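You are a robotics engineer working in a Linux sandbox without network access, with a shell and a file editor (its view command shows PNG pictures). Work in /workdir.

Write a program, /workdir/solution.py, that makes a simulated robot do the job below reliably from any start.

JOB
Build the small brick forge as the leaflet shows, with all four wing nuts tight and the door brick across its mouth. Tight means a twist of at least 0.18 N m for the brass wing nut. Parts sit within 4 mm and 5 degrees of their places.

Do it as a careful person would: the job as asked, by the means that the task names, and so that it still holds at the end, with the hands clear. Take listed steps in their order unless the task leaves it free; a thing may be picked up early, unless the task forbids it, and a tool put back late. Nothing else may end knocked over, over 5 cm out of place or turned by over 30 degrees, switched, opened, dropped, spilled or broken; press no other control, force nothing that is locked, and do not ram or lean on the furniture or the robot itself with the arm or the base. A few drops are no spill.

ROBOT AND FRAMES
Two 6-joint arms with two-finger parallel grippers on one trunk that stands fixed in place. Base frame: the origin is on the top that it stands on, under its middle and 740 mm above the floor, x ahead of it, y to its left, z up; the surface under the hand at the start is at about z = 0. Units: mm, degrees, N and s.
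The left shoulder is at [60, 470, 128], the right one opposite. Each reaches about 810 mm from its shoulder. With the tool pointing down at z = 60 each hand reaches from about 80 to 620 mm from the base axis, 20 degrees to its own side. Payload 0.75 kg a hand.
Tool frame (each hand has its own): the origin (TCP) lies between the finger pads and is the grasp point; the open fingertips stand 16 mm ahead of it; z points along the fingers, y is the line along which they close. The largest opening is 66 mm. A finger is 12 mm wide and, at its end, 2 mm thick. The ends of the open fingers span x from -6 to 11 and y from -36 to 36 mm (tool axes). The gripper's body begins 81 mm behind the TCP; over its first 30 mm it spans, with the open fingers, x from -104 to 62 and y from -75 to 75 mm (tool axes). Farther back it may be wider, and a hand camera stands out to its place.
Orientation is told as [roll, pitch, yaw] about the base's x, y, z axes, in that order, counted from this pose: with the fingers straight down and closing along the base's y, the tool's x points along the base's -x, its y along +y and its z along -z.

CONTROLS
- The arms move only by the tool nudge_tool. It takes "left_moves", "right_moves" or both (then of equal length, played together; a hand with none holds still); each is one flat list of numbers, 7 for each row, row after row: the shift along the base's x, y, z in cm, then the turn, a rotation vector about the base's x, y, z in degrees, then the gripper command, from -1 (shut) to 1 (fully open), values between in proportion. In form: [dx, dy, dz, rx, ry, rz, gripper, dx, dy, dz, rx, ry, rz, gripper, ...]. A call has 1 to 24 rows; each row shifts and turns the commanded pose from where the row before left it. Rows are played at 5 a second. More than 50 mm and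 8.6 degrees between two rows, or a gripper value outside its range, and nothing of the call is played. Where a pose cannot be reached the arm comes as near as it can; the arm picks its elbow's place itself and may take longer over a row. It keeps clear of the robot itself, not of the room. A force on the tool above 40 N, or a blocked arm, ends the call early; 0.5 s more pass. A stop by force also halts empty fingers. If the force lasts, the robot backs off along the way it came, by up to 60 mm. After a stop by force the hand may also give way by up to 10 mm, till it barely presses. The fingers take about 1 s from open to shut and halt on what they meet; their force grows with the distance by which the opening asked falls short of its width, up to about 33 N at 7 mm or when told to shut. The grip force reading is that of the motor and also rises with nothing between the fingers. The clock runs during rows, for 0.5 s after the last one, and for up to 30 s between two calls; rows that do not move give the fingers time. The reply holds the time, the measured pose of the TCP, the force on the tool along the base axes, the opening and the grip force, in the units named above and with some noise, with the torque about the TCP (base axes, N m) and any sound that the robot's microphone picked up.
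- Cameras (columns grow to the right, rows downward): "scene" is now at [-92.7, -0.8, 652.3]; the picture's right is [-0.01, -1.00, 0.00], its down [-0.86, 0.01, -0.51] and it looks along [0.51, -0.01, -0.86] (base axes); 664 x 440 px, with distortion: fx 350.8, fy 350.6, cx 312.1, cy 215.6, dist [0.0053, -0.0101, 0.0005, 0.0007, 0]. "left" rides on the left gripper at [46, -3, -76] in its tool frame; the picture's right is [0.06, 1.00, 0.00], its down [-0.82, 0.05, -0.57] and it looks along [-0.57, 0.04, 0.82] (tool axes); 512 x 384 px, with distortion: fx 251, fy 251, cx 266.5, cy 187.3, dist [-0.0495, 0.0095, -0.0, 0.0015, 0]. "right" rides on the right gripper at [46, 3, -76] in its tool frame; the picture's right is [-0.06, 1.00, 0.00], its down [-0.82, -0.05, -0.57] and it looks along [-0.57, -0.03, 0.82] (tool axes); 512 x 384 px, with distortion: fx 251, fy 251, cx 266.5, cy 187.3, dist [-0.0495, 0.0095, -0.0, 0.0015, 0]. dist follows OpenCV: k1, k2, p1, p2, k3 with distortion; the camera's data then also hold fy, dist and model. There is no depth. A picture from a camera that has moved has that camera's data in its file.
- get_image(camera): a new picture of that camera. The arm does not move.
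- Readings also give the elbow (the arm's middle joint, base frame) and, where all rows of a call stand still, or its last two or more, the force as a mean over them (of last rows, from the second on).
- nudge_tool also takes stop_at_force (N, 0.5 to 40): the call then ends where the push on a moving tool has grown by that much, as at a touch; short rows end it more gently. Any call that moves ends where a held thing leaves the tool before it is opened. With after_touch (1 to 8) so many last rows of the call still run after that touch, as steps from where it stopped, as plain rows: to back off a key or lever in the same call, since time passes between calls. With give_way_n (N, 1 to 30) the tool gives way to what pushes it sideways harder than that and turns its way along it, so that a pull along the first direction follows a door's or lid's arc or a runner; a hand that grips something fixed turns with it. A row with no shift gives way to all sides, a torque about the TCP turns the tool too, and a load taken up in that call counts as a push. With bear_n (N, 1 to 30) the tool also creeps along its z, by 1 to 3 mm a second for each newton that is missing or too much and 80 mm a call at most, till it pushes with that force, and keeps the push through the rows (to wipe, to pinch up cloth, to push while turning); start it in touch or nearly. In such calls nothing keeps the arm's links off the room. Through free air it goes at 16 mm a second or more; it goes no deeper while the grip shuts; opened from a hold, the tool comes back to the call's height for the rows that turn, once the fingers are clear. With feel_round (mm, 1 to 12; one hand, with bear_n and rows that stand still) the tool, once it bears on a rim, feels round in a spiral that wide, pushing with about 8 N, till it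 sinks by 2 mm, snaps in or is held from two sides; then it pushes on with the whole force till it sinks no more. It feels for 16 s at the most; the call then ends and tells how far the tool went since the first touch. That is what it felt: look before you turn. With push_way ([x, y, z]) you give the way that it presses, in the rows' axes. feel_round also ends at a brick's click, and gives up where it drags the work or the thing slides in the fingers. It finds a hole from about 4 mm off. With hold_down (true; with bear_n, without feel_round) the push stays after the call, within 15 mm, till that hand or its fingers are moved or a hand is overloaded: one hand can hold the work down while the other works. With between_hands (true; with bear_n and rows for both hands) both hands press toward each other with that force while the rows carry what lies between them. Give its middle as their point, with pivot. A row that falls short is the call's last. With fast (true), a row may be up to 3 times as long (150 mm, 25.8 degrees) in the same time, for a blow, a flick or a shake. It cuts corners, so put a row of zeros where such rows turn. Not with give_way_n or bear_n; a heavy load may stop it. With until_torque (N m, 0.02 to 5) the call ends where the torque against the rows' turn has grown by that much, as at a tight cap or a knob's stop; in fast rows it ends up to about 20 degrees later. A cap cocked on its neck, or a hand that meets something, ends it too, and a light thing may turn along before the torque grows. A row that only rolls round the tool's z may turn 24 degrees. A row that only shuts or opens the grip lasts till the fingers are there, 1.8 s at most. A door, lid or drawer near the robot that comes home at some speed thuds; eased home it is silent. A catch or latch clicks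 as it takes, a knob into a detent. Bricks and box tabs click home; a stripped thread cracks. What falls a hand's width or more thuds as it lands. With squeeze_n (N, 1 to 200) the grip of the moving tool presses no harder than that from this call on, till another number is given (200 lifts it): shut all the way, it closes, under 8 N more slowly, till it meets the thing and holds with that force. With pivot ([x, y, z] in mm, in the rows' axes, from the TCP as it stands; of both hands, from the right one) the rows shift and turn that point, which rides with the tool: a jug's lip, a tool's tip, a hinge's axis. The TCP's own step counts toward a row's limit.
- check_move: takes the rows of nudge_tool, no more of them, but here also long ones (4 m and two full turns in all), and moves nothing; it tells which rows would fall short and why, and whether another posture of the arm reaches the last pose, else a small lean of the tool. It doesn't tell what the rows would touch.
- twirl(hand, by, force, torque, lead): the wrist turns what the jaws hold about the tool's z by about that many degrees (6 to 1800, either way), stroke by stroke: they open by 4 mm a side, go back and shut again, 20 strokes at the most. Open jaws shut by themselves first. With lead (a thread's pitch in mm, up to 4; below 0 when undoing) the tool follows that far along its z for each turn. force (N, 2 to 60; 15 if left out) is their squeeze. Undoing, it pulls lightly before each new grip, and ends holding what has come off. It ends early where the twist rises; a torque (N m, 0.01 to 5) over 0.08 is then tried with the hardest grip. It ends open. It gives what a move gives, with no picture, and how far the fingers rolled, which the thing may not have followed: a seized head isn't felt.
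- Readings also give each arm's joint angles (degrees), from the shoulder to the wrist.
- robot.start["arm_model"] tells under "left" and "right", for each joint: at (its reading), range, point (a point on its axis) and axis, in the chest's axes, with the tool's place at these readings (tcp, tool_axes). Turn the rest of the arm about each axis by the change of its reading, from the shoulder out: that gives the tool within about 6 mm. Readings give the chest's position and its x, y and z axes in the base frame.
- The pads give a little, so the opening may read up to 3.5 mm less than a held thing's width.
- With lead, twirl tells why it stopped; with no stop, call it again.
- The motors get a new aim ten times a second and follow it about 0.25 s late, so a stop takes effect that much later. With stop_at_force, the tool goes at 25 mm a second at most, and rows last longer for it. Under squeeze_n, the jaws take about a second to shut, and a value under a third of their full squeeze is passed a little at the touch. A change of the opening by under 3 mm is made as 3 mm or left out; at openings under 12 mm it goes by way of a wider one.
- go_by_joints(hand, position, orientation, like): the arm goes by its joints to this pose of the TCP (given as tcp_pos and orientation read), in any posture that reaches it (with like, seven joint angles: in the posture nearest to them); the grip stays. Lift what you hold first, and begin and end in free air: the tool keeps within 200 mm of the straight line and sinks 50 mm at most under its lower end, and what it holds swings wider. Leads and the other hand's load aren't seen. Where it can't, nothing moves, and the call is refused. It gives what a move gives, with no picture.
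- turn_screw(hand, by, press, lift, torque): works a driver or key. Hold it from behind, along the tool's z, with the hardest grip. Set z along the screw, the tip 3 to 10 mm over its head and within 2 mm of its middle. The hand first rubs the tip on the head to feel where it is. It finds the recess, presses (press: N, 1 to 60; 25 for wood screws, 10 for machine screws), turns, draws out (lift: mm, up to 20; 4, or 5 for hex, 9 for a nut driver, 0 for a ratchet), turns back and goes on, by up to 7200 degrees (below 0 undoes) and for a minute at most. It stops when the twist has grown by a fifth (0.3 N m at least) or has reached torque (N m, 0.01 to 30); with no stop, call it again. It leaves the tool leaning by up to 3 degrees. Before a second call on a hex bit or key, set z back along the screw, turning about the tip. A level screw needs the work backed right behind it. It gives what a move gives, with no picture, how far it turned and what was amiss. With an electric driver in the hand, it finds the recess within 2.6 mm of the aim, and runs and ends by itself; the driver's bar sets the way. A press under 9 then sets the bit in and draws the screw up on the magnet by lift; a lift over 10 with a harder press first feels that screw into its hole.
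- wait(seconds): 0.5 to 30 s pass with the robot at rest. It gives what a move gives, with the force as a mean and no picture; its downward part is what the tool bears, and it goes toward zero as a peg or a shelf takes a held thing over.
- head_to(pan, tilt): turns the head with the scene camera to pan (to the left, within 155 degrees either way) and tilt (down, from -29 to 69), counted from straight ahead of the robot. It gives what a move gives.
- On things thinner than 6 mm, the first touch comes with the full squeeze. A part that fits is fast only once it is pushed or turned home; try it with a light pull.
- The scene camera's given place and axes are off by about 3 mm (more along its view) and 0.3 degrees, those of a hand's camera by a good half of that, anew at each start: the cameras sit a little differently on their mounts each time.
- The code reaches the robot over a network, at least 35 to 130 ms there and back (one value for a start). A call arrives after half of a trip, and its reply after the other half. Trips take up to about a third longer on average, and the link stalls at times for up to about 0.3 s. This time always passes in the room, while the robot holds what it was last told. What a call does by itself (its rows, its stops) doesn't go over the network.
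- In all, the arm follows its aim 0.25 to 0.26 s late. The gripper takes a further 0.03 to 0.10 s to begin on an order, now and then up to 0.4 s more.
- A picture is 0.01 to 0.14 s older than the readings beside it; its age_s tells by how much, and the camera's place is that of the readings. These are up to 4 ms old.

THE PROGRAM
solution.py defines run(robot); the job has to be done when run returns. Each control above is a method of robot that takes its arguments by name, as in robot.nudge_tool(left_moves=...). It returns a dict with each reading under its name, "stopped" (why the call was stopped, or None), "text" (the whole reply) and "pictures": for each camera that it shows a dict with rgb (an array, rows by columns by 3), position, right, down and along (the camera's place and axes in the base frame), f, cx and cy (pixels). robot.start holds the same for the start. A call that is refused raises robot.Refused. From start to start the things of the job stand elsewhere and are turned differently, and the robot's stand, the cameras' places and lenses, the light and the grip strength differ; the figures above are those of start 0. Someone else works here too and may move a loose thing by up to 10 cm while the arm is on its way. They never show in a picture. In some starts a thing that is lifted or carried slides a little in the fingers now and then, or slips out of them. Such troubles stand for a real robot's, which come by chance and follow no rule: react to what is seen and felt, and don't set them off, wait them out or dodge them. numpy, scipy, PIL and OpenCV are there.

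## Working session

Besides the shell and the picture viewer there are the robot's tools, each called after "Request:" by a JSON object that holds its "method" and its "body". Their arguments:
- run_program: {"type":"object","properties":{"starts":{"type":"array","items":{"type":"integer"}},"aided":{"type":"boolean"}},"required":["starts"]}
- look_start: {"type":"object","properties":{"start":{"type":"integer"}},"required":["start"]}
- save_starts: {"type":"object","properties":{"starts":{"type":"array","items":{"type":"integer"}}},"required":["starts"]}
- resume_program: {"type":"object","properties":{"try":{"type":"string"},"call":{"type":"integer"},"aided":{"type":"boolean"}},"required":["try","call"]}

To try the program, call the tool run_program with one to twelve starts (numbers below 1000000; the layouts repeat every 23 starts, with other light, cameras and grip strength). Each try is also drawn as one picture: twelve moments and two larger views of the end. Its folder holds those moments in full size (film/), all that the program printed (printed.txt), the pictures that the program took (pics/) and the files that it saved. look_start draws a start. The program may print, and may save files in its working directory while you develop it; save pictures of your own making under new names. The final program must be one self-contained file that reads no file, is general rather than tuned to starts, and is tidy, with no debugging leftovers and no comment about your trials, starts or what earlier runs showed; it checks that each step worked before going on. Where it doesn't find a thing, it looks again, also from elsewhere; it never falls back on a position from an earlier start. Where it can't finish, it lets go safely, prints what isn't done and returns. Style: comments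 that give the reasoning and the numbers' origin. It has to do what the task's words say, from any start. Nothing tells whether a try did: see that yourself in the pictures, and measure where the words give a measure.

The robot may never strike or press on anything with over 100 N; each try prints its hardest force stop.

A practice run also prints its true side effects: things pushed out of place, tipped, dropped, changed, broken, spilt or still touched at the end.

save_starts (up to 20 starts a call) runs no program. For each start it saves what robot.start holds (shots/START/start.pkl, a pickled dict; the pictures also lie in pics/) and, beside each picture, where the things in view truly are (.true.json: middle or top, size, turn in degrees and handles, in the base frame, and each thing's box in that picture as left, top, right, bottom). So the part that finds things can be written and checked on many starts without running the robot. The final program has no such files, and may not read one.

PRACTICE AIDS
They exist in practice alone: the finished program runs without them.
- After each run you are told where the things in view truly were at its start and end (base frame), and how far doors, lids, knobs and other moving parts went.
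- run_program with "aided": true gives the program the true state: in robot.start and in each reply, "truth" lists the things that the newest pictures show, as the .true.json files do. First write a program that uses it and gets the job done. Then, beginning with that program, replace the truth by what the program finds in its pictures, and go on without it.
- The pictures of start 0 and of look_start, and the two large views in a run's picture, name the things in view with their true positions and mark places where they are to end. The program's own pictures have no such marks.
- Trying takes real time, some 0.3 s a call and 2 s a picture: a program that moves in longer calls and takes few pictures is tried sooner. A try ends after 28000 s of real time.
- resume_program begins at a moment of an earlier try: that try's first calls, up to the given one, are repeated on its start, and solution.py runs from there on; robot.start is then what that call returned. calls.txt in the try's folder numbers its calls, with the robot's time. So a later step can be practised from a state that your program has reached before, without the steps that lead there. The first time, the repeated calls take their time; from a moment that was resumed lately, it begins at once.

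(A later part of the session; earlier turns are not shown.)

```bash
cd /workdir; cat src/50_world.py
```

```text
# ---------------------------------------------------------------------------
# What is where. One Kalman filter holds the poses of all things together with the errors of the
# cameras and arms, so every picture of a known thing also calibrates the arm that took it.
# ---------------------------------------------------------------------------

# The head's post, which leans back, and the feet of the two arms.
FIXTURES = Shape([cone(6, 0, (0, 20), (55, 55), 20), shifted(cone(5, 0, (10, 560), (30, 30)), turn(Y, -13), 20)]
                 + [s for y in (470, -470) for s in (cone(60, y, (0, 20), (112, 112), 20), cone(60, y, (20, 150), (80, 75), 20),
                                                     box((-160, 0), (y - 60, y + 60), (0, 90), 20))])
ARM_DRIFT, HEAD_DRIFT = spread(0.5, 0.1), spread(0.5, 0.05)
ON_TABLE = np.array([1, 1, 0.03, 0.03, 0.03, 1])  # a thing that lies on something is unsure only along it


def on_table(P):
    return (P[..., 0] > -60) & (P[..., 0] < 730) & (np.abs(P[..., 1]) < 690)


class Node:
    """A thing or a camera. Its pose is kept in the frame of what carries it: the table, the base or an arm."""

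    def __init__(self, kind=None, local=None, parent=None):
        self.kind, self.local, self.parent = kind, local, parent
        self.shape = kind and kind.shape
        self.at = None
        self.unsure = False  # has to be searched for before its edges can be followed
        self.doubts = 0  # pictures in a row that should have shown it and did not
        self.sketchy = False  # only its place is known, not how it lies
        self.built_in = False
        self.stiff = self.tight = False  # a nut that resists turning, and one that has taken the full twist
        self.failures = 0  # tries to put it in its place that came to nothing
        self.merit = 0.0  # how well it fitted when it was found
        self.last_seen = None

    @property
    def T(self):
        return self.local if self.parent is None else self.parent.T @ self.local

    def slopes(self, size):
        """How the pose, as a twist about the origin, changes with the world's state."""
        J = np.zeros((6, size)) if self.parent is None else self.parent.slopes(size)
        J[:, self.at] = lever(self.T[:3, 3], np.eye(3) if self.parent is None else self.parent.T[:3, :3])
        return J

    def correct(self, step):
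        if self.local is not None:
            self.local = twisted(self.local, step)


class World:
    def __init__(self, robot):
        self.robot = robot
        self.random = np.random.default_rng(0)
        self.arms = [Arm(robot, side) for side in ("left", "right")]
        self.head = Node(local=np.eye(4))
        self.eyes = {"scene": Node(local=np.eye(4), parent=self.head)}
        self.eyes.update({arm.side: Node(parent=arm) for arm in self.arms})
        self.last_view = {}
        self.things = [Node(kind) for kind in KINDS for _ in range(kind.count)]
        self.base = self.things[0]
        self.rack = []  # where straps were seen on their rack, which stays behind
        self.nodes = [*self.arms, self.head, *self.eyes.values(), *self.things]
        self.size = 0
        for node in self.nodes:
            node.at = slice(self.size, self.size + getattr(node, "ERRORS", 6))
            self.size = node.at.stop
        self.P = np.zeros((self.size, self.size))
        self.reset(self.eyes["scene"], spread((3, 3, 4), 0.3))
        for arm in self.arms:
            joints = np.diag(np.square([1.5, 0.8, 0.8, 3.0, 1.5, 2.5]))
            self.reset(arm, block_diag(joints, spread(3, (0.35, 0.35, 0)), ARM_DRIFT))
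            picture = Picture(robot.start["pictures"][arm.side])
            told = inv(arm.told) @ picture.told
            mount, fit = find_mount(picture, told, arm.width, self.random)
            self.eyes[arm.side].local = mount if fit > 0.5 else told
            self.reset(self.eyes[arm.side], spread(0.4 if fit > 0.5 else 2, 0.18))

    def reset(self, node, covariance):
        self.P[node.at], self.P[:, node.at] = 0, 0
        self.P[node.at, node.at] = covariance

    def set(self, thing, T, covariance, parent=None):
        """Starts a thing afresh at a pose, which is unsure by a covariance in its parent's axes."""
        thing.parent, thing.local = parent, T if parent is None else inv(parent.T) @ T
        thing.unsure, thing.sketchy, thing.doubts = True, False, 0
        self.reset(thing, covariance)

    def set_down(self, thing, T, mm, degrees, parent=None):
        self.set(thing, T, spread(mm, degrees) * ON_TABLE ** 2, parent)

    def loosen(self, thing, covariance):
        """Allows for a thing having moved a little."""
        self.P[thing.at, thing.at] += covariance
        thing.unsure = True

    def lose(self, thing):
        if thing.local is not None:
            thing.last_seen = thing.T if thing.parent is None else None
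        thing.local, thing.parent, thing.built_in = None, None, False

    def known(self, kind=None):
        return [t for t in self.things if t.local is not None and kind in (None, t.kind)]

    def correct(self, step):
        for node in self.nodes:
            node.correct(step[node.at])

    def take(self, camera):
        """A new picture, with the robot masked out and the colours sorted."""
        picture = Picture(self.robot.get_image(camera=camera)["pictures"][camera])
        picture.eye = eye = self.eyes[camera]
        far, angle = gap(self.last_view.get(camera, np.eye(4)), picture.told)
        self.last_view[camera] = picture.told
        if camera == "scene":
            self.recall(picture)
        else:
            # What the arm's model leaves unexplained holds for about a hand's length of travel.
            arm, kept = eye.parent, math.exp(-(far + 3 * angle) / 200)
            arm.drift = arm.drift * kept
            at = slice(arm.at.stop - 6, arm.at.stop)
            self.P[at] *= kept
            self.P[:, at] *= kept
            self.P[at, at] += (1 - kept ** 2) * ARM_DRIFT
        into = inv(eye.T)
        for arm in self.arms:
            if arm is eye.parent:
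                for cloud in finger_outlines(arm.width):
                    picture.paint(picture.robot, move(inv(eye.local), cloud), 4)
                if arm.load and arm.load.kind is NUT:  # its wing tips show in front of the fingers
                    picture.paint(picture.robot, move(into @ arm.load.T, NUT.shape.corners), 7, 0)
                continue
            hull = 44 * unit(np.array(list(itertools.product((1, 0, -1), repeat=3))))
            bodies = [ball + hull for ball in arm.balls(arm.q)] + [move(arm.T, s.corners) for s in gripper(OPEN).solids]
            for corners in bodies:
                if move(into, corners)[:, 2].min() > 20:
                    picture.paint(picture.robot, move(into, corners), 3)
        grid = np.mgrid[4:picture.width:12, 4:picture.height:12].reshape(2, -1).T.astype(float)
        table = self.on_plane(picture, grid, 0)
        bare = on_table(table) & picture.clear(grid)
        picture.sort_colours(grid[bare & (picture.pick(self.covered(picture), grid) == 0)])
        return picture

    def recall(self, picture):
        """Puts the head where it was for one of its pictures."""
        self.head.local = picture.told
        self.reset(self.head, HEAD_DRIFT)

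    def on_plane(self, picture, pixels, z):
        T = picture.eye.T
        rays = picture.rays(pixels) @ T[:3, :3].T
        return T[:3, 3] + rays * ((z - T[2, 3]) / np.minimum(rays[:, 2], -1e-3))[:, None]

    def covered(self, picture):
        """A mask of the pixels that known things account for."""
        mask, into = np.zeros_like(picture.robot), inv(picture.eye.T)
        for shape, T in [(FIXTURES, np.eye(4))] + [(t.shape, t.T) for t in self.known()]:
            for solid in shape.solids:
                Q = move(into @ T, solid.corners)
                if Q[:, 2].min() > 5:
                    picture.paint(mask, Q, 1)
        return mask

    def showing(self, picture, placed):
        """For each (shape, pose), the edge points that the picture should show, thinned to about 3 px apart."""
        camera, found = picture.eye.T, []
        for shape, T in placed:
            rows = np.flatnonzero(shape.facing(move(inv(T), camera[:3, 3])))
            Q = move(inv(camera) @ T, shape.points[rows])
            pixels = picture.project(Q)
            good = picture.clear(pixels) & (Q[:, 2] > 20)
            _, firsts = np.unique(pixels[good] // 3 @ [1, 1000], return_index=True)
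            found.append(rows[good][np.sort(firsts)])
        points = np.vstack([move(T, shape.points[rows]) for (shape, T), rows in zip(placed, found)])
        hidden = np.zeros(len(points), bool)
        sight = unit(points - camera[:3, 3])
        for shape, T in [(FIXTURES, np.eye(4))] + [(t.shape, t.T) for t in self.known()] + placed[:len(placed) == 1]:
            middle = move(T, shape.middle) - camera[:3, 3]
            near = np.flatnonzero((middle @ middle - (sight @ middle) ** 2 < shape.radius ** 2) & ~hidden)
            eye, local = move(inv(T), camera[:3, 3]), move(inv(T), points[near])
            for solid in shape.solids if len(near) else ():
                hidden[near] |= solid.hides(eye, local, 0.7)
        return [rows[~h] for rows, h in zip(found, np.split(hidden, np.cumsum([len(rows) for rows in found])))]

    def support(self, picture, shape, T, rows):
        """The share of these edge points at which the picture has an edge, within a pixel or the 0.55 mm
        to which the shapes are known."""
        pixels, normals, Q = picture.outline(shape, inv(picture.eye.T) @ T, rows)
        near = np.clip(0.55 * picture.f[0] / Q[:, 2], 1.1, 2.5)
        offsets, strengths = picture.find_edges(pixels, normals, near.max() + 0.4)
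        return float(((np.abs(offsets) < near) & (strengths > 0.2)).mean())

    def score(self, picture, kind, poses, rows, blur):
        """How well a kind of thing fits the picture at each of many poses: by its edges, and a little by its colour."""
        poses = inv(picture.eye.T) @ poses
        pixels, normals, _ = picture.outline(kind.shape, poses, rows)
        eyes = -np.einsum("nji,nj->ni", poses[:, :3, :3], poses[:, :3, 3])
        shown = kind.shape.facing(eyes, rows) & picture.clear(pixels)
        edges = (picture.edge_support(pixels, normals, blur) * shown).sum(1) / (shown.sum(1) + 0.1 * len(rows))
        return edges + 0.4 * self.tint(picture, kind, poses)

    def tint(self, picture, kind, poses, alone=False):
        """The share of a thing's core that has its colour, for poses in the camera's frame.
        For a thing that lies alone, that colour counts against it where it runs on past the ends."""
        def share(colour, points):
            pixels = picture.project(move_many(poses, points))
            clear = picture.clear(pixels)
            return (picture.pick(picture.colours[colour], pixels) * clear).sum(-1) / (clear.sum(-1) + 0.5)
        best = np.max([share(*mark) for mark in [(kind.colour, kind.core), *kind.marks]], 0)
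        return best - (0.8 * share(kind.colour, kind.beyond) if alone else 0)

    def search(self, placed, centre, covariance, pixels, count):
        """The twist about a centre, drawn from a covariance, that gives the best fit for some (picture, kind, pose, rows).
        Rounds of guesses close in on it while the edges are sharpened from a blur of so many pixels."""
        root = np.linalg.cholesky(covariance + 1e-12 * np.eye(6))
        total = sum(len(rows) for *_, rows in placed)
        placed = [(*what, rows[::math.ceil(total / (70 + 20 * len(placed)))]) for *what, rows in placed]
        guesses = np.vstack([np.zeros(6), self.random.normal(size=(count, 6))])
        for blur in [b for b in (10, 6, 6, 3, 3) if b <= max(3, 0.7 * pixels)] + [1.5, 1.5]:
            moves = twisted_many(pose(centre), guesses @ root.T) @ pose(-centre)
            scores = sum(len(rows) * self.score(picture, kind, moves @ T, rows, blur) for picture, kind, T, rows in placed)
            scores = scores / sum(len(rows) for *_, rows in placed) - 0.003 * (guesses ** 2).sum(1)
            best = guesses[np.argsort(-scores)[:max(8, count // 60)]]
            jitter = self.random.multivariate_normal(np.zeros(6), 0.4 * np.cov(best.T) + 1e-4 * np.eye(6), max(60, count // 4))
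            guesses = np.vstack([best, best[self.random.integers(0, len(best), len(jitter))] + jitter])
        return root @ best[0]

    def fit(self, picture, things):
        """Corrects the state from the edges of these things. Returns the support of each that was in view."""
        eye = picture.eye
        rows = dict(zip(things, self.showing(picture, [(t.shape, t.T) for t in things]))) if things else {}
        things = sorted((t for t in things if len(rows[t]) >= 12), key=lambda t: -len(rows[t]))
        if not things:
            return {}
        total = np.zeros(self.size)
        # How unsure the best seen thing is against the camera tells whether a search has to come first.
        lead = things[0]
        centre = move(lead.T, lead.shape.points[rows[lead]].mean(0))
        J = lever(-centre) @ (lead.slopes(self.size) - eye.slopes(self.size))
        S = J @ self.P @ J.T + spread(0.01, 0.001)
        unsure = math.sqrt(np.trace(S[:3, :3]) + np.trace(S[3:, 3:]) * lead.shape.radius ** 2 / 3)
        pixels = unsure * picture.f[0] / norm(centre - eye.T[:3, 3])
        if pixels > 2.5:
            placed = [(picture, t.kind, t.T, rows[t]) for t in things[:8]]
            total = self.P @ J.T @ np.linalg.solve(S, self.search(placed, centre, S, pixels, 2500 if pixels > 8 else 600))
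            self.correct(total)
        supports = {}
        for reach in (4, 3, 2, None, 2, 1.5):
            if reach in (4, None):
                rows = dict(zip(things, self.showing(picture, [(t.shape, t.T) for t in things])))
                things = [t for t in things if len(rows[t]) >= 12]
            if reach is None:  # things that do not fit are not where they were thought to be
                supports = {t: self.support(picture, t.shape, t.T, rows[t]) for t in things}
                things = [t for t in things if supports[t] > 0.45]
            if not things:
                self.correct(-total)
                return supports
            if reach:
                H, g = self.weigh_edges(picture, things, rows, reach)
                gain = np.eye(self.size) + self.P @ H
                step = np.linalg.solve(gain, self.P @ g - total)
                self.correct(step)
                total = total + step
        self.P = np.linalg.solve(gain, self.P)
        self.P = (self.P + self.P.T) / 2
        for thing in things:
            thing.unsure = False
        return supports

    def weigh_edges(self, picture, things, rows, reach):
        """The normal equations that the edges found within reach pixels give for the state."""
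        camera, of_eye = picture.eye.T, picture.eye.slopes(self.size)
        H, g = np.zeros((self.size, self.size)), np.zeros(self.size)
        for thing in things:
            pixels, normals, Q = picture.outline(thing.shape, inv(camera) @ thing.T, rows[thing])
            offsets, strengths = picture.find_edges(pixels, normals, reach)
            weights = np.clip((strengths - 0.15) / 0.5, 0, 1) / (1 + (offsets / (0.25 * reach)) ** 2) ** 2 / 0.5 ** 2
            points = move(camera, Q)
            centre = points.mean(0)
            pull = np.einsum("ni,nij->nj", normals, picture.slopes(Q)) @ camera[:3, :3].T
            A = np.c_[pull, np.cross(points - centre, pull)]
            own = A.T @ (A * weights[:, None])
            # Shading shifts all edges of a thing alike, by about 0.25 px, however many there are.
            shift = 0.25 * Q[:, 2].mean() / picture.f[0]
            damp = np.linalg.inv(np.eye(6) + own @ spread(shift, shift / thing.shape.radius / DEG))
            J = lever(-centre) @ (thing.slopes(self.size) - of_eye)
            H += J.T @ damp @ own @ J
            g += J.T @ damp @ A.T @ (weights * offsets)
        return H, g

    def look(self, camera):
        """Takes a picture and learns from all known things in it. The picture keeps their supports."""
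        picture = self.take(camera)
        here = picture.eye.T[:3, 3]
        # The edges of a thing under 14 px in radius blur into one another; paper and wood are not measured exactly.
        things = [t for t in self.known() if t.kind not in (LEAFLET, HOLDER) and not t.sketchy
                  and t.shape.radius * picture.f[0] / norm(t.T[:3, 3] - here) > 14]
        unsure = [t for t in things if t.unsure]
        picture.supports = self.fit(picture, [t for t in things if not t.unsure])
        for thing in sorted(unsure, key=lambda t: -t.shape.radius):
            picture.supports.update(self.fit(picture, [thing]))
        for thing, support in picture.supports.items():
            if support > 0.45:
                thing.doubts = 0
            elif support < 0.3 and self.in_view(picture, thing) > 0.5:
                thing.doubts += 1
        return picture

    def in_view(self, picture, thing):
        """The share of a thing that is neither hidden nor outside the picture."""
        camera, points = picture.eye.T, move(thing.T, thing.kind.core)
        seen = picture.clear(picture.project(move(inv(camera), points)))
        for other in self.known():
            for solid in other.shape.solids if other is not thing else ():
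                seen &= ~solid.hides(move(inv(other.T), camera[:3, 3]), move(inv(other.T), points), 1)
        return seen.mean()

    def forge(self):
        """The base and all that has been built onto it."""
        return [thing for thing in self.known() if thing is self.base or thing.built_in]

    def forge_supports(self, supports):
        """Those of some supports that tell where the forge is. A nut is too small for that."""
        return [supports[thing] for thing in self.forge() if thing in supports and thing.kind is not NUT]

    def follow_forge(self, picture, circles=((8, 3), (25, 8), (50, 15), (70, 25))):
        """A forge that fits a picture poorly may have been pushed. It is sought as a whole, within each
        of some (mm, degrees) in turn, and is moved only where that fits clearly better."""
        def fitting(supports):
            return np.mean(self.forge_supports(supports) or [0])
        things = [thing for thing in self.forge() if thing.kind is not NUT]
        before = fitting(picture.supports) if things else 1
        for mm, degrees in circles if before < 0.6 else ():
            covariance, states = self.P.copy(), [dict(vars(node)) for node in self.nodes]
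            self.set_down(self.base, self.base.T, mm, degrees)
            supports = self.fit(picture, things)
            if fitting(supports) > max(0.62, before + 0.2):
                picture.supports.update(supports)
                return
            self.P = covariance
            for node, state in zip(self.nodes, states):
                vars(node).update(state)

    def candidates(self, picture, kind, rest, colour, core, free, near, radius):
        """Places where a thing of this kind may lie in this way, going by one of its colours, each with its merit."""
        v, u = np.nonzero((picture.colours[colour] > 0.6) & free)
        if len(u) < 3:
            return []
        middle = move(rest, core.mean(0))
        spots = self.on_plane(picture, np.c_[u, v][self.random.integers(0, len(u), min(30000, 30 * len(u)))], middle[2])
        spots = spots[(norm(spots[:, :2] - near[:2], axis=1) < radius) & on_table(spots)][:10000]
        twists = np.c_[spots - middle, np.zeros((len(spots), 2)), self.random.uniform(-math.pi, math.pi, len(spots))]
        if not len(spots):
            return []
        if kind is LEAFLET:  # it faces the robot
            twists[:, 5] /= 12
        twists[:, :2] += self.random.normal(size=(len(spots), 2)) * (0.3 * kind.shape.radius if kind is NUT else 1)
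        poses = twisted_many(pose(middle), twists) @ pose(-middle) @ rest
        into = inv(picture.eye.T)
        poses = poses[np.argsort(-self.tint(picture, kind, into @ poses, True))[:2500]]
        rows = np.sort(self.random.permutation(len(kind.shape.points))[:450 if kind is BURNER else 110])  # few of a round body's show
        size = kind.shape.radius * picture.f[0] / np.median(norm(spots - picture.eye.T[:3, 3], axis=1))
        poses = poses[np.argsort(-self.score(picture, kind, poses, rows, 6 if size > 60 else 3))]
        found = []
        while len(poses) and len(found) < 2 * kind.count + 3:
            T, centre = poses[0], move(poses[0], kind.shape.middle)
            apart = np.abs(move(poses[0], kind.shape.corners[:6]) - move_many(poses, kind.shape.corners[:6])).max((1, 2))
            poses = poses[(apart > 0.5 * kind.shape.radius) & ((kind is BASE) | (kind is NUT) | (norm(poses[:, :3, 3] - T[:3, 3], axis=1) > 20))]
            wide = spread(2 + 0.06 * kind.shape.radius, 12 if kind is NUT else 5) * np.array([1, 1, 0, 0, 0, 1])
            facing = np.flatnonzero(kind.shape.facing(move(inv(T), picture.eye.T[:3, 3])))
            twist = self.search([(picture, kind, T, facing)], centre, wide, 0.12 * size, 240)
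            T = twisted(pose(centre), twist) @ pose(-centre) @ T
            found.append((self.merit(picture, kind, T, free), kind, T))
        return found

    def merit(self, picture, kind, T, free, alone=True):
        """About 0.9 for a thing that is there and in full view, and under 0.5 for a chance fit."""
        rows = self.showing(picture, [(kind.shape, T)])[0]
        seen = inv(picture.eye.T) @ T
        bare = picture.pick(free, picture.project(move(seen, kind.core))).mean()
        if len(rows) < 12 or bare < 0.45 or not on_table(T[:3, 3]):
            return 0.0
        pixels, normals, _ = picture.outline(kind.shape, seen, rows)
        edges = (self.support(picture, kind.shape, T, rows) + (picture.edge_support(pixels, normals, 1.5) > 0.25).mean()) / 2
        return edges + 0.4 * (self.tint(picture, kind, seen, alone) - 1) + 0.3 * (bare - 1)

    def detect(self, picture, kinds, near=(300, 0), radius=800, usual=True, least=0.6):
        """Looks for the missing things of these kinds within a radius of a place, and returns those found."""
        free = (self.covered(picture) | picture.robot) == 0
        # A mark sits high up, where it may show in front of things that stand farther back.
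        options = [option for kind in kinds if len(self.known(kind)) < kind.count for rest in kind.rests[:1 if usual else None]
                   for clue in [(kind.colour, kind.core, free), *((*mark, picture.robot == 0) for mark in kind.marks)]
                   for option in self.candidates(picture, kind, rest, *clue, np.array(near), radius)]
        found = []
        for merit, kind, T in sorted(options, key=lambda option: -option[0]):
            missing = [t for t in self.things if t.kind is kind and t.local is None]
            taken = any(t.shape.distance(move(inv(t.T) @ T, kind.core)).min() < -0.5 for t in self.known())
            if merit > least and missing and not taken:
                missing[0].merit = merit
                self.set_down(missing[0], T, 3, 4)
                found.append(missing[0])
                if kind is STRAP and T[2, 3] > 10:
                    self.rack = self.rack[-1:] + [T]
        for thing in found:
            if thing.kind not in (LEAFLET, HOLDER):
                self.fit(picture, [thing])
        return found

    def dropped(self, kind, was, count):
        """Many poses, level and tilted, in which a part may have come to lie on or against the forge after a fall from was."""
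        middle, tops = self.base.T[:2, 3], np.zeros((400, 400), np.float32)  # the forge's heights, on a grid of 2 mm
        for thing in self.forge():
            # Rods, nuts and the burner are too slender to carry anything.
            for solid in thing.shape.solids[:{BASE: 3, NUT: 0, BURNER: 0}.get(thing.kind)]:
                corners = move(thing.T, solid.corners)
                outline = cv2.convexHull(np.round((corners[:, :2] - middle) / 2 + 200).astype(np.int32))
                tops = np.maximum(tops, cv2.fillConvexPoly(0 * tops, outline, corners[:, 2].max()))
        twists = self.random.normal(size=(count, 6)) * np.r_[30, 30, 0, np.array([22, 9, 25]) * DEG]
        twists[::3, 3:5] = 0
        twists[::4, [0, 1, 5]] *= 0.25  # some have dropped straight down, and others have bounced away
        twists[1::2, [0, 1, 5]] *= 2.5
        rest = kind.rests[self.random.integers(2)]
        poses = flat(*was[:2, 3], 0, yaw_of(was)) @ twisted_many(np.eye(4), twists) @ pose(-move(rest, kind.shape.middle)) @ rest
        skin = move_many(poses, kind.shape.skin[::max(1, len(kind.shape.skin) // 60)])
        cells = np.clip(np.round((skin[..., :2] - middle) / 2 + 200).astype(int), 0, 399)
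        poses[:, 2, 3] += (tops[cells[..., 1], cells[..., 0]] - skin[..., 2]).max(1)
        # Some have caught on the rods, at any height.
        poses[::5, 2, 3] += self.random.random(len(poses[::5])) * np.maximum(0, ROD_TOP + 20 - poses[::5, 2, 3])
        return poses

    def freeze(self, picture):
        """Readies a picture for find_fallen: it keeps its camera's present pose, and the edges of known things count less."""
        picture.eye, known = Node(local=picture.eye.T), [(t.shape, t.T) for t in self.known()]
        fresh = np.ones(picture.robot.shape, np.float32)
        for (shape, T), rows in zip(known, self.showing(picture, known)):
            for pixel in picture.outline(shape, inv(picture.eye.T) @ T, rows)[0]:
                cv2.circle(fresh, np.round(pixel).astype(int), 2, 0.3, -1)
        picture.edge_maps(1.5)
        picture.maps = {"sharp": [edges * fresh for edges in picture.maps["sharp"]]}
        return picture

    def find_fallen(self, pictures, thing, was):
        """Looks for a part that has fallen onto the forge. Among so many edges one picture gives
        chance fits, so it has to show in several. Returns whether it was found."""
        def ranked(poses):
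            return poses[np.argsort(-sum(self.score(picture, kind, poses, rows, 6) for picture in pictures))]
        kind, best = thing.kind, (0.68, None)
        rows = np.sort(self.random.permutation(len(kind.shape.points))[:450 if kind is BURNER else 90])
        guesses = ranked(np.vstack([ranked(self.dropped(kind, was, 2500))[:40] for _ in range(24 * len(pictures))]))
        for _ in range(24):
            T = guesses[0]
            apart = np.abs(move(T, kind.shape.corners[:8]) - move_many(guesses, kind.shape.corners[:8])).max((1, 2))
            guesses = np.vstack([guesses[apart > 12], guesses[apart <= 12]])
            for mm, pixels in ((5, 10), (2, 4)):
                centre = move(T, kind.shape.middle)
                placed = [(picture, kind, T, shown) for picture in pictures
                          for shown in self.showing(picture, [(kind.shape, T)]) if len(shown) > 20]
                if len(placed) > 1:
                    T = twisted(pose(centre), self.search(placed, centre, spread(mm, 1.3 * mm), pixels, 600)) @ pose(-centre) @ T
            if len(placed) > 1 and all(t.shape.distance(move(inv(t.T) @ T, kind.core)).min() > -3.5 for t in self.known()):
                merits = [self.merit(picture, kind, T, 1 - picture.robot, False) for picture, *_ in placed]
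                best = max(best, (np.mean(sorted(merits)[-2:]), T), key=lambda pair: pair[0])
        if best[1] is not None:
            T = max((best[1] @ same for same in kind.same), key=lambda T: T[2, 1] + T[2, 2])  # the way up that its grips expect
            if any(np.abs((T[2] - rest[2]) * [40, 40, 40, 1]).max() < 4 for rest in kind.rests):  # it lies on the table
                self.set(thing, T, spread(2, 2))
            else:
                self.set(thing, T, spread(2, 2), self.base)
        return best[1] is not None

    def spot_nuts(self, picture):
        """From afar a wing nut is just a speck of brass; how it lies is left to a closer look."""
        brass = (picture.colours["brass"] > 0.7) & ((self.covered(picture) | picture.robot) == 0)
        _, labels = cv2.connectedComponents(cv2.dilate(brass.astype(np.uint8), np.ones((3, 3))))
        specks = [np.argwhere((labels == i) & brass)[:, ::-1] for i in range(1, labels.max() + 1)]
        for pixels in sorted(specks, key=lambda s: -len(s)):
            spot = self.on_plane(picture, pixels.mean(0, keepdims=True), 6)[0]
            area = len(pixels) * (norm(spot - picture.eye.T[:3, 3]) / picture.f[0]) ** 2  # 150 to 400 mm2 for a whole nut
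            missing = [t for t in self.things if t.kind is NUT and t.local is None]
            if (missing and 50 < area < 1200 and on_table(spot)
                    and all(norm(t.T[:2, 3] - spot[:2]) > 25 for t in self.known(NUT))):
                self.set_down(missing[0], flat(*spot[:2], 0, 0), 5, 5)
                missing[0].sketchy = True
```

```bash
cd /workdir; cat src/70_job.py; cat dev/replay.py dev/ck.py
```

```text
# ---------------------------------------------------------------------------
# Moving the hands through free air, and keeping track of where things are.
# ---------------------------------------------------------------------------

# How a part may sit in the fingers, in the tool's axes: the pads fix it across, but not along them.
IN_HAND = spread((1.5, 0.7, 1.5), (1.0, 2.5, 1.0))
CARRIED = spread((1.0, 0.1, 1.0), (0.3, 1.5, 0.3))
TWISTED = spread(0, (1.5, 0, 2.5))  # a nut held by its wing tips can also turn askew
SLID = spread((6, 1.5, 6), (3, 14, 3))  # about the pads
SWUNG = spread((2.5, 0.7, 2.5), (7, 12, 10))  # the door's knob is a ball, which can turn any way


class Scout:
    def __init__(self, robot):
        self.robot = robot
        self.world = World(robot)
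        self.plan = Planner(self.world)
        self.attempt = None  # the arm that is at work, and the pose that it makes for
        self.vanished = False  # whether a thing has gone from its place since the last survey

    def travel(self, arm, T, opening=None):
        """Takes a hand through free air to a pose."""
        goal = arm.reach(T)
        if goal is None:
            raise Trouble(f"the {arm.side} arm does not reach that far")
        if opening is not None:
            arm.opening = opening
        arm.follow(self.plan.path(arm, goal, arm.width if arm.load else max(arm.width, arm.opening)), 30 if arm.load else 42)

    def park(self, arm):
        side = np.sign(arm.shoulder[1])
        T = grip_at((230, 540 * side, 270), 180 + 25 * side, 0, 0)
        if gap(arm.T, T)[0] > 40 and not arm.load:
            self.travel(arm, T)

    def make_way(self, arm):
        for other in self.world.arms:
            if other is not arm:
                self.park(other)

    def rise(self, arm, height):
        """Straight up by a height, or as much of it as the arm can."""
        heights = [h for h in np.linspace(height, 0, 9) if arm.reach(raised(arm.T, h)) is not None]
        if heights and heights[0] > 1:
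            arm.follow(arm.line(raised(arm.T, heights[0])), 14)

    def lift_clear(self, arm, least):
        """Straight up till the hand and its load are free of rods, holder and neighbours."""
        obstacles, load = self.plan.obstacles(), arm.load and (arm.load.shape, arm.load.local)
        free = (h for h in range(least, 160, 8)
                if self.plan.room(arm, arm.angles_for(raised(arm.T, h)), arm.width, obstacles, 8, load) > 7)
        self.rise(arm, next(free, least))

    def missing(self):
        return [kind for kind in KINDS if len(self.world.known(kind)) < kind.count]

    def blends_in(self, load):
        """Over the base, whose colour it has, the door's edges are fainter than those of its shadow."""
        return load.kind is DOOR and norm(load.T[:2, 3] - self.world.base.T[:2, 3]) < 150

    def look(self, arm):
        """A picture from a hand. What it holds may have slid, and is then sought more widely."""
        world, load = self.world, arm.load
        if load and not self.blends_in(load):
            world.loosen(load, CARRIED + (load.kind is NUT) * TWISTED)
        picture = world.look(arm.side)
        if world.known(BASE) and norm(arm.T[:2, 3] - world.base.T[:2, 3]) < 130:
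            world.follow_forge(picture, [(4, 2)])
        if load and picture.supports.get(load, 0) < 0.55:
            about_pads = lever(10 * Z - load.local[:3, 3])
            world.loosen(load, about_pads @ (SWUNG if load.kind is DOOR else SLID) @ about_pads.T)
            picture.supports.update(world.fit(picture, [load]))
        self.review(picture)
        return picture

    def review(self, picture):
        for thing in self.world.known():
            if thing.doubts and thing in picture.supports and thing.parent is None and thing is not self.world.base:
                self.refind(picture, thing)
        if NUT in self.missing():
            self.world.spot_nuts(picture)

    def refind(self, picture, thing):
        """Looks for a thing near where it was: someone may have moved it by 10 cm. If it is not
        found but its colour is still there, it stays in the map as something to keep clear of."""
        world, kind, was = self.world, thing.kind, thing.T
        world.lose(thing)
        if world.detect(picture, [kind], was[:3, 3], 120 + kind.shape.radius, usual=False):
            return
        if world.tint(picture, kind, inv(picture.eye.T) @ was) > 0.5:
            world.set_down(thing, was, 3, 4)
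        else:
            self.vanished = True

    def glance(self):
        """A picture from the head, to notice what has been moved."""
        picture = self.world.look("scene")
        self.world.follow_forge(picture)
        self.review(picture)
        if self.vanished or self.world.base.doubts:
            self.survey()

    def survey(self):
        """Three pictures from the head, with the arms out of the way. Clear finds go first, so that
        they can account for their pixels before the doubtful ones are weighed."""
        world, pictures = self.world, []
        for arm in world.arms:
            self.park(arm)
        for pan in (28, -28, 0):
            self.robot.head_to(pan=pan, tilt=55)
            pictures.insert(0, world.look("scene"))
            world.follow_forge(pictures[0])
            for thing in world.known():
                if thing.doubts and thing.parent is None and thing is not world.base:
                    world.lose(thing)
        # The holder's wood differs little from the table's, so it needs less merit.
        for kinds, least, usual in (([BASE, LEAFLET], 0.5, True), (KINDS, 0.75, True), (KINDS, 0.75, True),
                                    (KINDS, 0.62, False), ([HOLDER], 0.38, True)):
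            for picture in pictures:
                world.recall(picture)
                world.detect(picture, [kind for kind in kinds if kind is not NUT], usual=usual, least=least)
        for picture in pictures:
            world.recall(picture)
            world.spot_nuts(picture)
        self.vanished = False

    def view(self, arm, point, height):
        """Shows a hand's camera a point from about a height over it."""
        for rise, lean, aside in itertools.product((0, 50), (0, -15, 15, -30, 30), (150, -150, 90, -90, 30, -30)):
            T = grip_at(point, heading_of(point - arm.shoulder) + aside, lean, 0)
            camera = T @ self.world.eyes[arm.side].local
            # The fingers hide the lower half of the picture, so the point is put above its middle.
            sight = unit(camera[:3, 2] - 0.3 * camera[:3, 1])
            T = pose(point + sight * (height + rise + 76) / sight[2] - camera[:3, 3]) @ T
            q = arm.reach(T)
            if q is not None and self.plan.strain(q) < 1 and self.plan.room(arm, q, OPEN, self.plan.obstacles(), 35) >= 35:
                self.make_way(arm)
                self.travel(arm, T, OPEN)
                return self.look(arm)
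        return None

    def view_by_either(self, point, *heights):
        """Like view, by the nearer hand that can."""
        arms = sorted(self.world.arms, key=lambda arm: norm(arm.shoulder - point))
        return next(filter(None, (self.view(arm, point, height) for height in heights for arm in arms)), None)

    def calibrate(self):
        """Each hand looks at its side of the table, which tells its errors before it comes near anything."""
        for arm in self.world.arms:
            side = np.sign(arm.shoulder[1])
            for x, y in ((280, 330), (420, 200), (260, 110)):
                picture = self.view(arm, np.array([x, side * y, 0.0]), 215)
                if picture:
                    self.world.detect(picture, [kind for kind in self.missing() if kind is not NUT], least=0.7)

    def loose(self, kind):
        return [thing for thing in self.world.known(kind) if not thing.built_in]

    def look_for(self, point, kinds, usual=True):
        """Looks at a point of the table with a hand. Every look spots missing nuts by itself."""
        picture = self.view_by_either(point, 170)
        if picture:
            self.world.detect(picture, [kind for kind in kinds if kind is not NUT], usual=usual, least=0.7 if usual else 0.6)

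    def seek(self, kind):
        """Looks for a missing part: from the head, then with the hands over the whole table."""
        self.survey()
        places = [np.array([x, y, 0.0]) for x in (120, 330, 540) for y in range(-600, 601, 200)]
        # What the head cannot see lies behind other things, most of all behind the forge.
        places.sort(key=lambda p: norm(p - self.world.base.T[:3, 3] - 170 * X) if self.world.known(BASE) else 0)
        for point in places:
            if self.loose(kind):
                return
            self.look_for(point, [kind], usual=False)
        if not self.loose(kind):
            raise Missing(f"no loose {kind.name} is to be seen")

    def inspect(self, thing):
        """Has a hand look closely at a part of which only the place is known."""
        kind, was, spot = thing.kind, thing.T, thing.T[:3, 3] * [1, 1, 0]
        picture = self.view_by_either(spot, *((60, 140) if kind is NUT else (150,)))
        self.world.lose(thing)
        if picture and self.world.detect(picture, [kind], spot, 20 + 1.2 * kind.shape.radius, usual=False):
            return
        if not self.search_forge(thing, was):
            if picture:
                self.world.spot_nuts(picture)
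            raise Trouble(f"the {kind.name} is not where it was seen")

    def search_forge(self, thing, was):
        """Looks on the forge, from more and more sides, for a part that was lost near it. Returns whether it is there."""
        world, middle = self.world, self.world.base.T[:2, 3]
        if thing.kind is NUT or norm(was[:2, 3] - middle) > 140 + thing.shape.radius:
            return False
        for arm in world.arms:
            self.park(arm)
        pictures = [world.freeze(world.look("scene"))]
        for spot, arm in itertools.product((was[:2, 3], middle - 90 * world.base.T[:2, 0]), world.arms):
            picture = self.view(arm, np.r_[spot, 90], 180)
            if picture:
                pictures.append(world.freeze(picture))
                if len(pictures) > 2 and world.find_fallen(pictures, thing, was):
                    return True
        return False
"""a robot that replays the pictures of a run"""
from ck import *
exec(open('/workdir/dev/viz.py').read())
def pictures(run):
    f=open(f'/workdir/runs/{run}/pics.pkl','rb');meta=[]
    while True:
        try: meta.append(pickle.load(f)[:4])
        except EOFError: break
    files=sorted((x for x in glob.glob(f'/workdir/runs/{run}/pics/*.png') if not os.path.basename(x).startswith('000')),key=lambda x:int(os.path.basename(x).split('_')[0]))
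    assert len(files)==len(meta),(len(files),len(meta))
    return [(c,cam,m,tr,fn) for (c,cam,m,tr),fn in zip(meta,files)]
def data(p): return {'pictures':{p[1]:dict(p[2],rgb=cv2.imread(p[4])[:,:,::-1].copy())}}
class Replay(R):
    def get_image(s,camera): s.cur=s.queue.pop(0);assert s.cur[1]==camera;return data(s.cur)
    def head_to(s,**k): pass
"""load a checkpoint offline: job=load('030_start2_1190')"""
from base import *
import os,time
_h=open('/workdir/dev/harness.py').read()
exec(_h[_h.index('def brief'):_h.index('def trace')]);exec(_h[_h.index('def restore'):_h.index('def checkpoint')])
class Dev: calls=0
class R:
    Refused=KeyError
    def __init__(s,st): s.start=st
def load(name):
    job=Job(R(start(0)));restore(job,pickle.load(open(f'/workdir/tmp/ck/{name}.pkl','rb'))[1]);return job
```

```bash
cd /workdir; cat src/75_hands.py
```

```text
# ---------------------------------------------------------------------------
# Taking parts, putting them in place, and screwing the wing nuts on.
# ---------------------------------------------------------------------------

PITCH = 1.25  # of the rods' thread, in mm a turn
# N m at the wrist. The job asks for 0.18 at the nut, and the wrist's own friction takes up to 0.1.
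TIGHT = 0.42
# The last joint's angle at the end of a stroke; the fork then stands this far ahead of the wings' line.
STROKE_END, FORK_LEAD = 90.0, 39.0
NEARLY_SEATED = 2.5  # mm over the strap; a picture puts a seated nut up to 1.5 mm high


def screwed(T, degrees):
    """The pose of a nut that has been pushed round clockwise."""
    degrees = max(0, degrees)
    return raised(T, -PITCH * degrees / 360) @ turn(Z, -degrees)


class Hands(Scout):
    def verify(self, arm, thing, planned):
        """Looks at a part that is about to be taken, which has to be near where the plan had it."""
        self.world.loosen(thing, spread(1, 1) * ON_TABLE ** 2)
        picture = self.look(arm)
        if thing.local is not None and picture.supports.get(thing, 0) < 0.5:
            on_forge = thing.parent is self.world.base
            self.world.lose(thing)
            if not self.world.detect(picture, [thing.kind], planned[:3, 3], 120 + thing.shape.radius, usual=False):
                self.vanished = True
                if on_forge and self.search_forge(thing, planned):
                    raise Trouble(f"the {thing.kind.name} has shifted on the forge")
        if thing.local is not None:
            thing.local = thing.local @ min(thing.kind.same, key=lambda same: gap(planned, thing.T @ same)[1])
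        if thing.local is None or max(gap(planned, thing.T)) > 14:
            raise Trouble(f"the {thing.kind.name} is not where it was")

    def grasp(self, thing, stop):
        """Looks at a part from over it, goes down round it and shuts the fingers."""
        arm, grip, world = stop.arm, stop.grip, self.world
        self.make_way(arm)
        self.attempt, planned = (arm, stop.tool), thing.T
        # The burner topples at a touch, so the first look is from over its top. Small things get a closer one.
        first, *closer = {BURNER: (95, 45), NUT: (HOVER, 22), STRAP: (HOVER, 22), DOOR: (HOVER, 22)}.get(thing.kind, (HOVER,))
        hover = next(T for h in (first, first - 15, HOVER - 15) for T in [raised(stop.tool, h)]
                     if arm.reach(T) is not None or h == HOVER - 15)
        self.travel(arm, hover, stop.opening)
        self.verify(arm, thing, planned)
        for height in closer:
            arm.follow(arm.line(raised(thing.T @ grip.tool, height)), 14)
            self.verify(arm, thing, planned)
        if not self.plan.take_hold(arm, thing.kind, thing.T, grip, self.plan.obstacles(thing)):
            raise Trouble(f"no room for this grip on the {thing.kind.name}")
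        tool = thing.T @ grip.tool
        fine = thing.kind in (NUT, STRAP)
        clear = 10 if fine else 30
        arm.follow(arm.line(raised(tool, clear)), 14)
        arm.settle(raised(tool, clear), (1.5, 1.5, 4, 1.5, 1.5, 1.5), tries=3)
        # Fingertips that go right down to the table would be held by it, so they are lined up just before.
        rest = 4.5 * (move(tool, TIPS)[2] < 6)
        ready = arm.short_of(tool, rest)
        arm.follow(arm.line(raised(ready, 2 - rest / 4)), 10, free=False)
        if arm.miss(ready)[2] < -10:
            raise Trouble(f"the fingers met something over the {thing.kind.name}")
        off = arm.settle(ready, (0.9, 0.9, 0.9 + rest / 6, 1, 1, 1) if fine else (1.5, 1.5, 1.5, 1, 1, 1), 12 * Z, tries=5)
        if rest and off < 3:
            arm.dip(0.5 - arm.miss(tool)[2], 6)
            if arm.bears_down():
                arm.ease()
        if off > 3 or arm.miss(tool)[2] < -5:
            raise Trouble(f"the fingers do not get down round the {thing.kind.name}")
        held = inv(arm.T) @ thing.T
        # The grip is full at 7 mm short. Stopping there lets a nut that turns drop rather than wedge on a finger.
        arm.set_opening(grip.width - 8.5 if is_lying(thing.kind, thing.T) and thing.kind is NUT else 0)
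        if not -4.5 < arm.width - grip.width < 2.5:
            width = arm.width
            world.loosen(thing, spread(8, 10) * ON_TABLE ** 2)
            arm.set_opening(stop.opening)
            raise Trouble(f"the fingers closed to {width:.1f} mm on the {thing.kind.name}")
        # The pads centre the part and square it up; along them it stays where it was.
        shift = twist_between(inv(grip.tool), held) * [1, 0, 1, 0, 1, 0]
        world.set(thing, arm.T @ twisted(inv(grip.tool), shift), IN_HAND, arm)
        arm.load, arm.grip = thing, grip

    def shove(self, thing, push):
        """Pushes a part along the table. Where it ends is left to a new look."""
        arm, planned = push.arm, thing.T
        self.make_way(arm)
        self.attempt = arm, push.tool
        self.travel(arm, raised(push.tool, 40), 0)
        self.look(arm)  # the shut fingers may hide a small part, so only one that is seen to have gone counts
        if thing.local is None or gap(planned, thing.T)[0] > 14:
            raise Trouble(f"the {thing.kind.name} is not where it was")
        tool = pose((thing.T[:3, 3] - planned[:3, 3]) * [1, 1, 0]) @ push.tool
        arm.follow(arm.line(raised(tool, 5)), 10, free=False)
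        arm.settle(raised(tool, 3), (2, 2, 1, 2, 2, 2), TIPS, tries=4)
        arm.dip(-arm.miss(tool, TIPS)[2], 6)
        self.world.set_down(thing, push.outcome, 20, 20)
        thing.sketchy = True
        arm.follow(arm.line(pose(push.stroke) @ tool), 6, free=False)
        arm.follow(arm.line(pose(-8 * unit(push.stroke) + 8 * Z) @ arm.T), 10, free=False)
        self.rise(arm, 40)

    def check_load(self, arm):
        """Looks at what a hand holds, and returns the picture."""
        if arm.is_empty():
            raise Trouble(f"the {arm.load.kind.name} has left the fingers")
        picture = self.look(arm)
        if picture.supports.get(arm.load, 0) < 0.4:
            raise Trouble(f"the {arm.load.kind.name} does not show in the fingers")
        return picture

    def check_forge(self, picture):
        """The forge has to show where it is thought to be."""
        if max(self.world.forge_supports(picture.supports), default=1) < 0.5:
            self.world.base.doubts += 1
            raise Trouble("the forge is not where it was")

    def place(self, goal, stop):
        """Brings the part in a hand to a goal and lets go."""
        arm, world, plan = stop.arm, self.world, self.plan
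        thing, kind = arm.load, arm.load.kind
        frame = Node(local=np.eye(4)) if not goal.final else world.known(SOCKET)[0] if kind is BURNER else world.base
        local = inv(frame.T) @ goal.T

        def tool(height):
            return raised(frame.T @ local, height) @ inv(thing.local)

        self.make_way(arm)
        self.attempt = arm, stop.tool
        if goal.gate:
            self.travel(arm, plan.entry(kind, goal, tool(0)))
            if goal.final:
                self.check_forge(self.check_load(arm))
            elif kind is not NUT:
                self.look(arm)
            stop = plan.set_in(arm, kind, goal._replace(T=frame.T @ local), plan.as_held(arm).grip, plan.obstacles(thing), 0.1)
            if stop is None:
                raise Trouble(f"the {kind.name} sits badly in the fingers")
            if goal.final and kind is NUT:
                self.start_thread(arm, tool, goal.gate)
                return
            if goal.final:
                self.thread_in(arm, tool, goal.gate)
        arm.follow(arm.line(tool(stop.drop + 2)), 9, free=not goal.final)
        if kind in UNGUIDED and goal.final:
            self.look(arm)
            arm.settle(tool(stop.drop + 2), (0.9, 0.9, 2, 1.5, 1.5, 1), tries=3)
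        if arm.miss(tool(stop.drop))[2] > -12:
            arm.dip(-arm.miss(tool(stop.drop - 1))[2])
        if arm.miss(tool(stop.drop))[2] < -6:
            # The rim of a hole that is pressed against its rod can catch. Once let go, the part slides home.
            if not goal.final or kind in UNGUIDED or -arm.miss(tool(0))[2] > min(30, goal.gate - 12):
                raise Trouble(f"the {kind.name} does not go down")
            arm.ease()
        arm.set_opening(stop.opening)
        arm.load = None
        world.set_down(thing, frame.T @ local, 2, 2, world.base if goal.final else None)
        if tilt_of(goal.T) > 10:  # it has dropped onto its foot, or lies on its side; a finger may be under it
            if kind is not NUT:
                arm.follow(arm.line(arm.T @ pose(-30 * Z)), 10)
            thing.sketchy = True
        self.rise(arm, 45)

    def thread_in(self, arm, tool, gate):
        """Lines a part up just over its rods or its gap, and lowers it the first few mm."""
        def ready():
            return arm.short_of(tool(gate), 4)
        thing = arm.load
        snug = {SHORT: 0.8, SOCKET: 0.6, DOOR: 1.0}.get(thing.kind, 0.45)
        slack = (snug, snug, 1.5, 0.7, 0.7, snug * (8 if thing.kind is BURNER else 0.8))
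        for _ in range(8):
            arm.follow(arm.line(ready()), 10)
            self.check_load(arm)
            foot = move(thing.local, Z * thing.shape.low[2])
            arm.settle(ready(), slack, foot)
            arm.dip(11 - arm.miss(ready(), foot)[2], 6)
            if arm.miss(tool(gate), foot)[2] > 2.5:
                return
            self.check_load(arm)
            arm.dip(-5, 6)
        raise Trouble(f"the {thing.kind.name} does not go in")

    def start_thread(self, arm, tool, gate):
        """Sets a nut on its rod and turns it, lightly pressed, till it holds against a pull. Then lets go."""
        def turned(angle, height):
            return about(tool(0) @ nut.local, -angle) @ tool(height)

        def reached(angle):
            return arm.reach(turned(angle, gate + 4)) is not None
        nut = arm.load
        # Each new try begins where the last one ended, as far round as the arm can follow.
        ahead, back = (list(itertools.takewhile(reached, way * np.arange(0, 181, 15))) for way in (1, -1))
        first = min(0, max(ahead, default=0) - FIRST_TURN)
        starts = [a for a in dict.fromkeys(ahead + back) if (a - first) % FIRST_TURN == 0 and a + FIRST_TURN in ahead + back]
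        for angle in itertools.islice(itertools.cycle(starts), 6):
            arm.follow(arm.arc(tool(0) @ nut.local, arm.short_of(turned(angle, gate), 3)), 12)
            self.check_load(arm)
            if is_askew(arm):
                raise Trouble("the wing nut has turned askew in the fingers")
            foot, ready = nut.local[:3, 3], arm.short_of(turned(angle, gate), 3)
            arm.settle(ready, (0.5, 0.5, 1.5, 1, 1, 4), foot)
            arm.dip(7 - arm.miss(ready, foot)[2], 6)
            arm.follow([arm.angles_for(turned(angle + a, gate - 3.5)) for a in np.linspace(0, FIRST_TURN, 7)[1:]], 20, free=False)
            low = move(arm.T, foot)[2]
            arm.dip(-7, 6)
            if move(arm.T, foot)[2] - low < 2.5 and arm.width > 25:
                on_rod = raised(tool(0) @ nut.local, gate - 1)
                self.world.set(nut, flat(*on_rod[:3, 3], yaw_of(arm.T @ nut.local)), spread(0.5, (1, 1, 5)), self.world.base)
                nut.built_in, nut.stiff, nut.tight = True, False, False
                arm.load, arm.opening = None, PAST_WINGS
                arm.ease(2)
                self.rise(arm, 25)
                return
        raise Trouble("the wing nut's thread does not take")

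    def screw_down(self, nut):
        """Turns a nut that has taken the thread till it is seated and tight."""
        arm, R = self.plan.fork(nut)
        self.make_way(arm)
        self.attempt = arm, pose((*nut.T[:2, 3], ROD_TOP))
        low = snags = 0
        for _ in range(18):
            over = raised(astride(nut.T[:3, 3], R), 28)
            if norm(arm.miss(over)[:3]) > 25:
                self.travel(arm, arm.tool_at(self.fork_angles(arm, nut, over)), PAST_WINGS)
            else:
                arm.opening = PAST_WINGS
                arm.follow([np.r_[arm.angles_for(over)[:5], arm.q[5]]], 14)
            left = self.height_of(arm, nut)
            if nut.tight and left < 3:
                return
            # A long stroke with shut fingers can drag the forge, so the fork goes on till it feels the seat.
            low = low + 1 if left < 2 else 0
            if nut.stiff or low % 4 == 3:
                self.tighten(arm, nut, R)
            elif self.run_down(arm, nut, R, int(np.clip(left / (PITCH / 2) + 1, 3, 7))):
                snags += 1  # well over the strap, it is more likely a finger that has caught
                nut.stiff = nut.local[2, 3] < STRAP_TOP + NEARLY_SEATED or snags % 2 == 0
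        raise Trouble("the wing nut does not get tight")

    def height_of(self, arm, nut):
        """Looks at a nut on its rod, and returns how far it still is over the strap."""
        world, was = self.world, nut.local
        for mm, degrees in ((1, 10), (3, 50), (3, 50)):
            world.set(nut, world.base.T @ was, spread((0.4, 0.4, mm), (0.5, 0.5, degrees)), world.base)
            picture = self.look(arm)
            self.check_forge(picture)
            if picture.supports.get(nut, 0) > 0.55:
                return nut.local[2, 3] - STRAP_TOP
        if world.in_view(picture, nut) > 0.5 and world.tint(picture, NUT, inv(picture.eye.T) @ nut.T) < 0.15:  # no brass there
            world.lose(nut)
        raise Trouble("the wing nut does not show on its rod")

    def fork_angles(self, arm, nut, T):
        """The angles for a pose of the tool, rolled back as far as it can with the wings along the pads."""
        q = np.r_[arm.angles_for(T)[:5], 0]
        q[5] = (yaw_of(inv(arm.tool_at(q)) @ nut.T) + 160) % 180 - 160
        return q

    def straddle(self, arm, nut, goal, slack):
        """Rolls the hand back over a nut, and lowers the fingers either side of its boss. Returns whether they got there."""
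        low, high = (self.fork_angles(arm, nut, raised(goal, h)) for h in (0, 10))
        high[5] = low[5]
        arm.set_aim(aim_for(high))
        arm.opening = 24  # 5 mm to spare on each side of the boss
        arm.follow([low], 10, free=False)
        return arm.settle(arm.tool_at(low), (slack, slack, 3, 2, 2, 8), TIPS, tries=3) < 1.4

    def swing(self, arm, goal, end, piece, **options):
        """Rolls the hand round a nut, a piece at a time. Returns whether the nut has resisted: by its torque,
        or by pushing the soft arm aside, which would go on to drag the forge."""
        for angle in np.linspace(arm.q[5], end, 1 + math.ceil((end - arm.q[5]) / piece))[1:]:
            if arm.roll(angle, **options) or norm(arm.miss(goal, TIPS)[:2]) > 5:
                return True
        return False

    def run_down(self, arm, nut, R, strokes):
        """Spins a nut down by half turns: the fingers, a little apart, push its wings round like a fork.
        Returns whether it has resisted."""
        for _ in range(strokes):
            goal = astride(nut.T[:3, 3], R)
            if not self.straddle(arm, nut, goal, 2):
                return False
            start, arm.opening = arm.q[5], FORK
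            resisted = self.swing(arm, goal, STROKE_END, 125 if nut.local[2, 3] > STRAP_TOP + NEARLY_SEATED else 60,
                                  pace=36, until_torque=0.15)
            nut.local = screwed(nut.local, arm.q[5] - start - FORK_LEAD)
            arm.opening = PAST_WINGS
            arm.play([aim_for(np.r_[arm.angles_for(raised(goal, 10))[:5], arm.q[5] - 5])], rests=2)
            if resisted:
                return True
        return False

    def tighten(self, arm, nut, R):
        """One slow stroke with the fingers shut on the boss, which ends once the nut takes the full twist."""
        def gripping():  # the boss is 11 to 14 mm thick, and the wings wedge the fingers apart as they bear
            return 9 < arm.width < 23 and norm(arm.miss(goal, TIPS)[:2]) < 6.5
        goal = astride(nut.T[:3, 3], R, 0)
        self.straddle(arm, nut, goal, 1.2)
        for _ in range(3):
            if arm.miss(goal, TIPS)[2] < -1.2:
                arm.dip(-arm.miss(goal, TIPS)[2], 6, free=True)
        start, arm.opening = arm.q[5], 8
        arm.ease(3)
        if arm.miss(goal, TIPS)[2] > -2.5 and gripping():  # a finger that rides up on a wing would lever the forge away
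            nut.stiff, before = self.swing(arm, goal, min(start + 200, STROKE_END + 30), 70, pace=20, until_torque=0.2), 0
            for _ in range(10 if nut.stiff else 0):
                if gripping() and (arm.twist > TIGHT or min(arm.twist, before) > 0.9 * TIGHT):
                    arm.call("wait", seconds=0.5)
                    nut.tight = arm.twist > 0.8 * TIGHT
                if nut.tight or not gripping():
                    break
                before = arm.twist
                arm.roll(arm.aim[5] + 4)
        nut.local = screwed(nut.local, arm.q[5] - start - 10)
        arm.opening = 30
        arm.ease(2)
```

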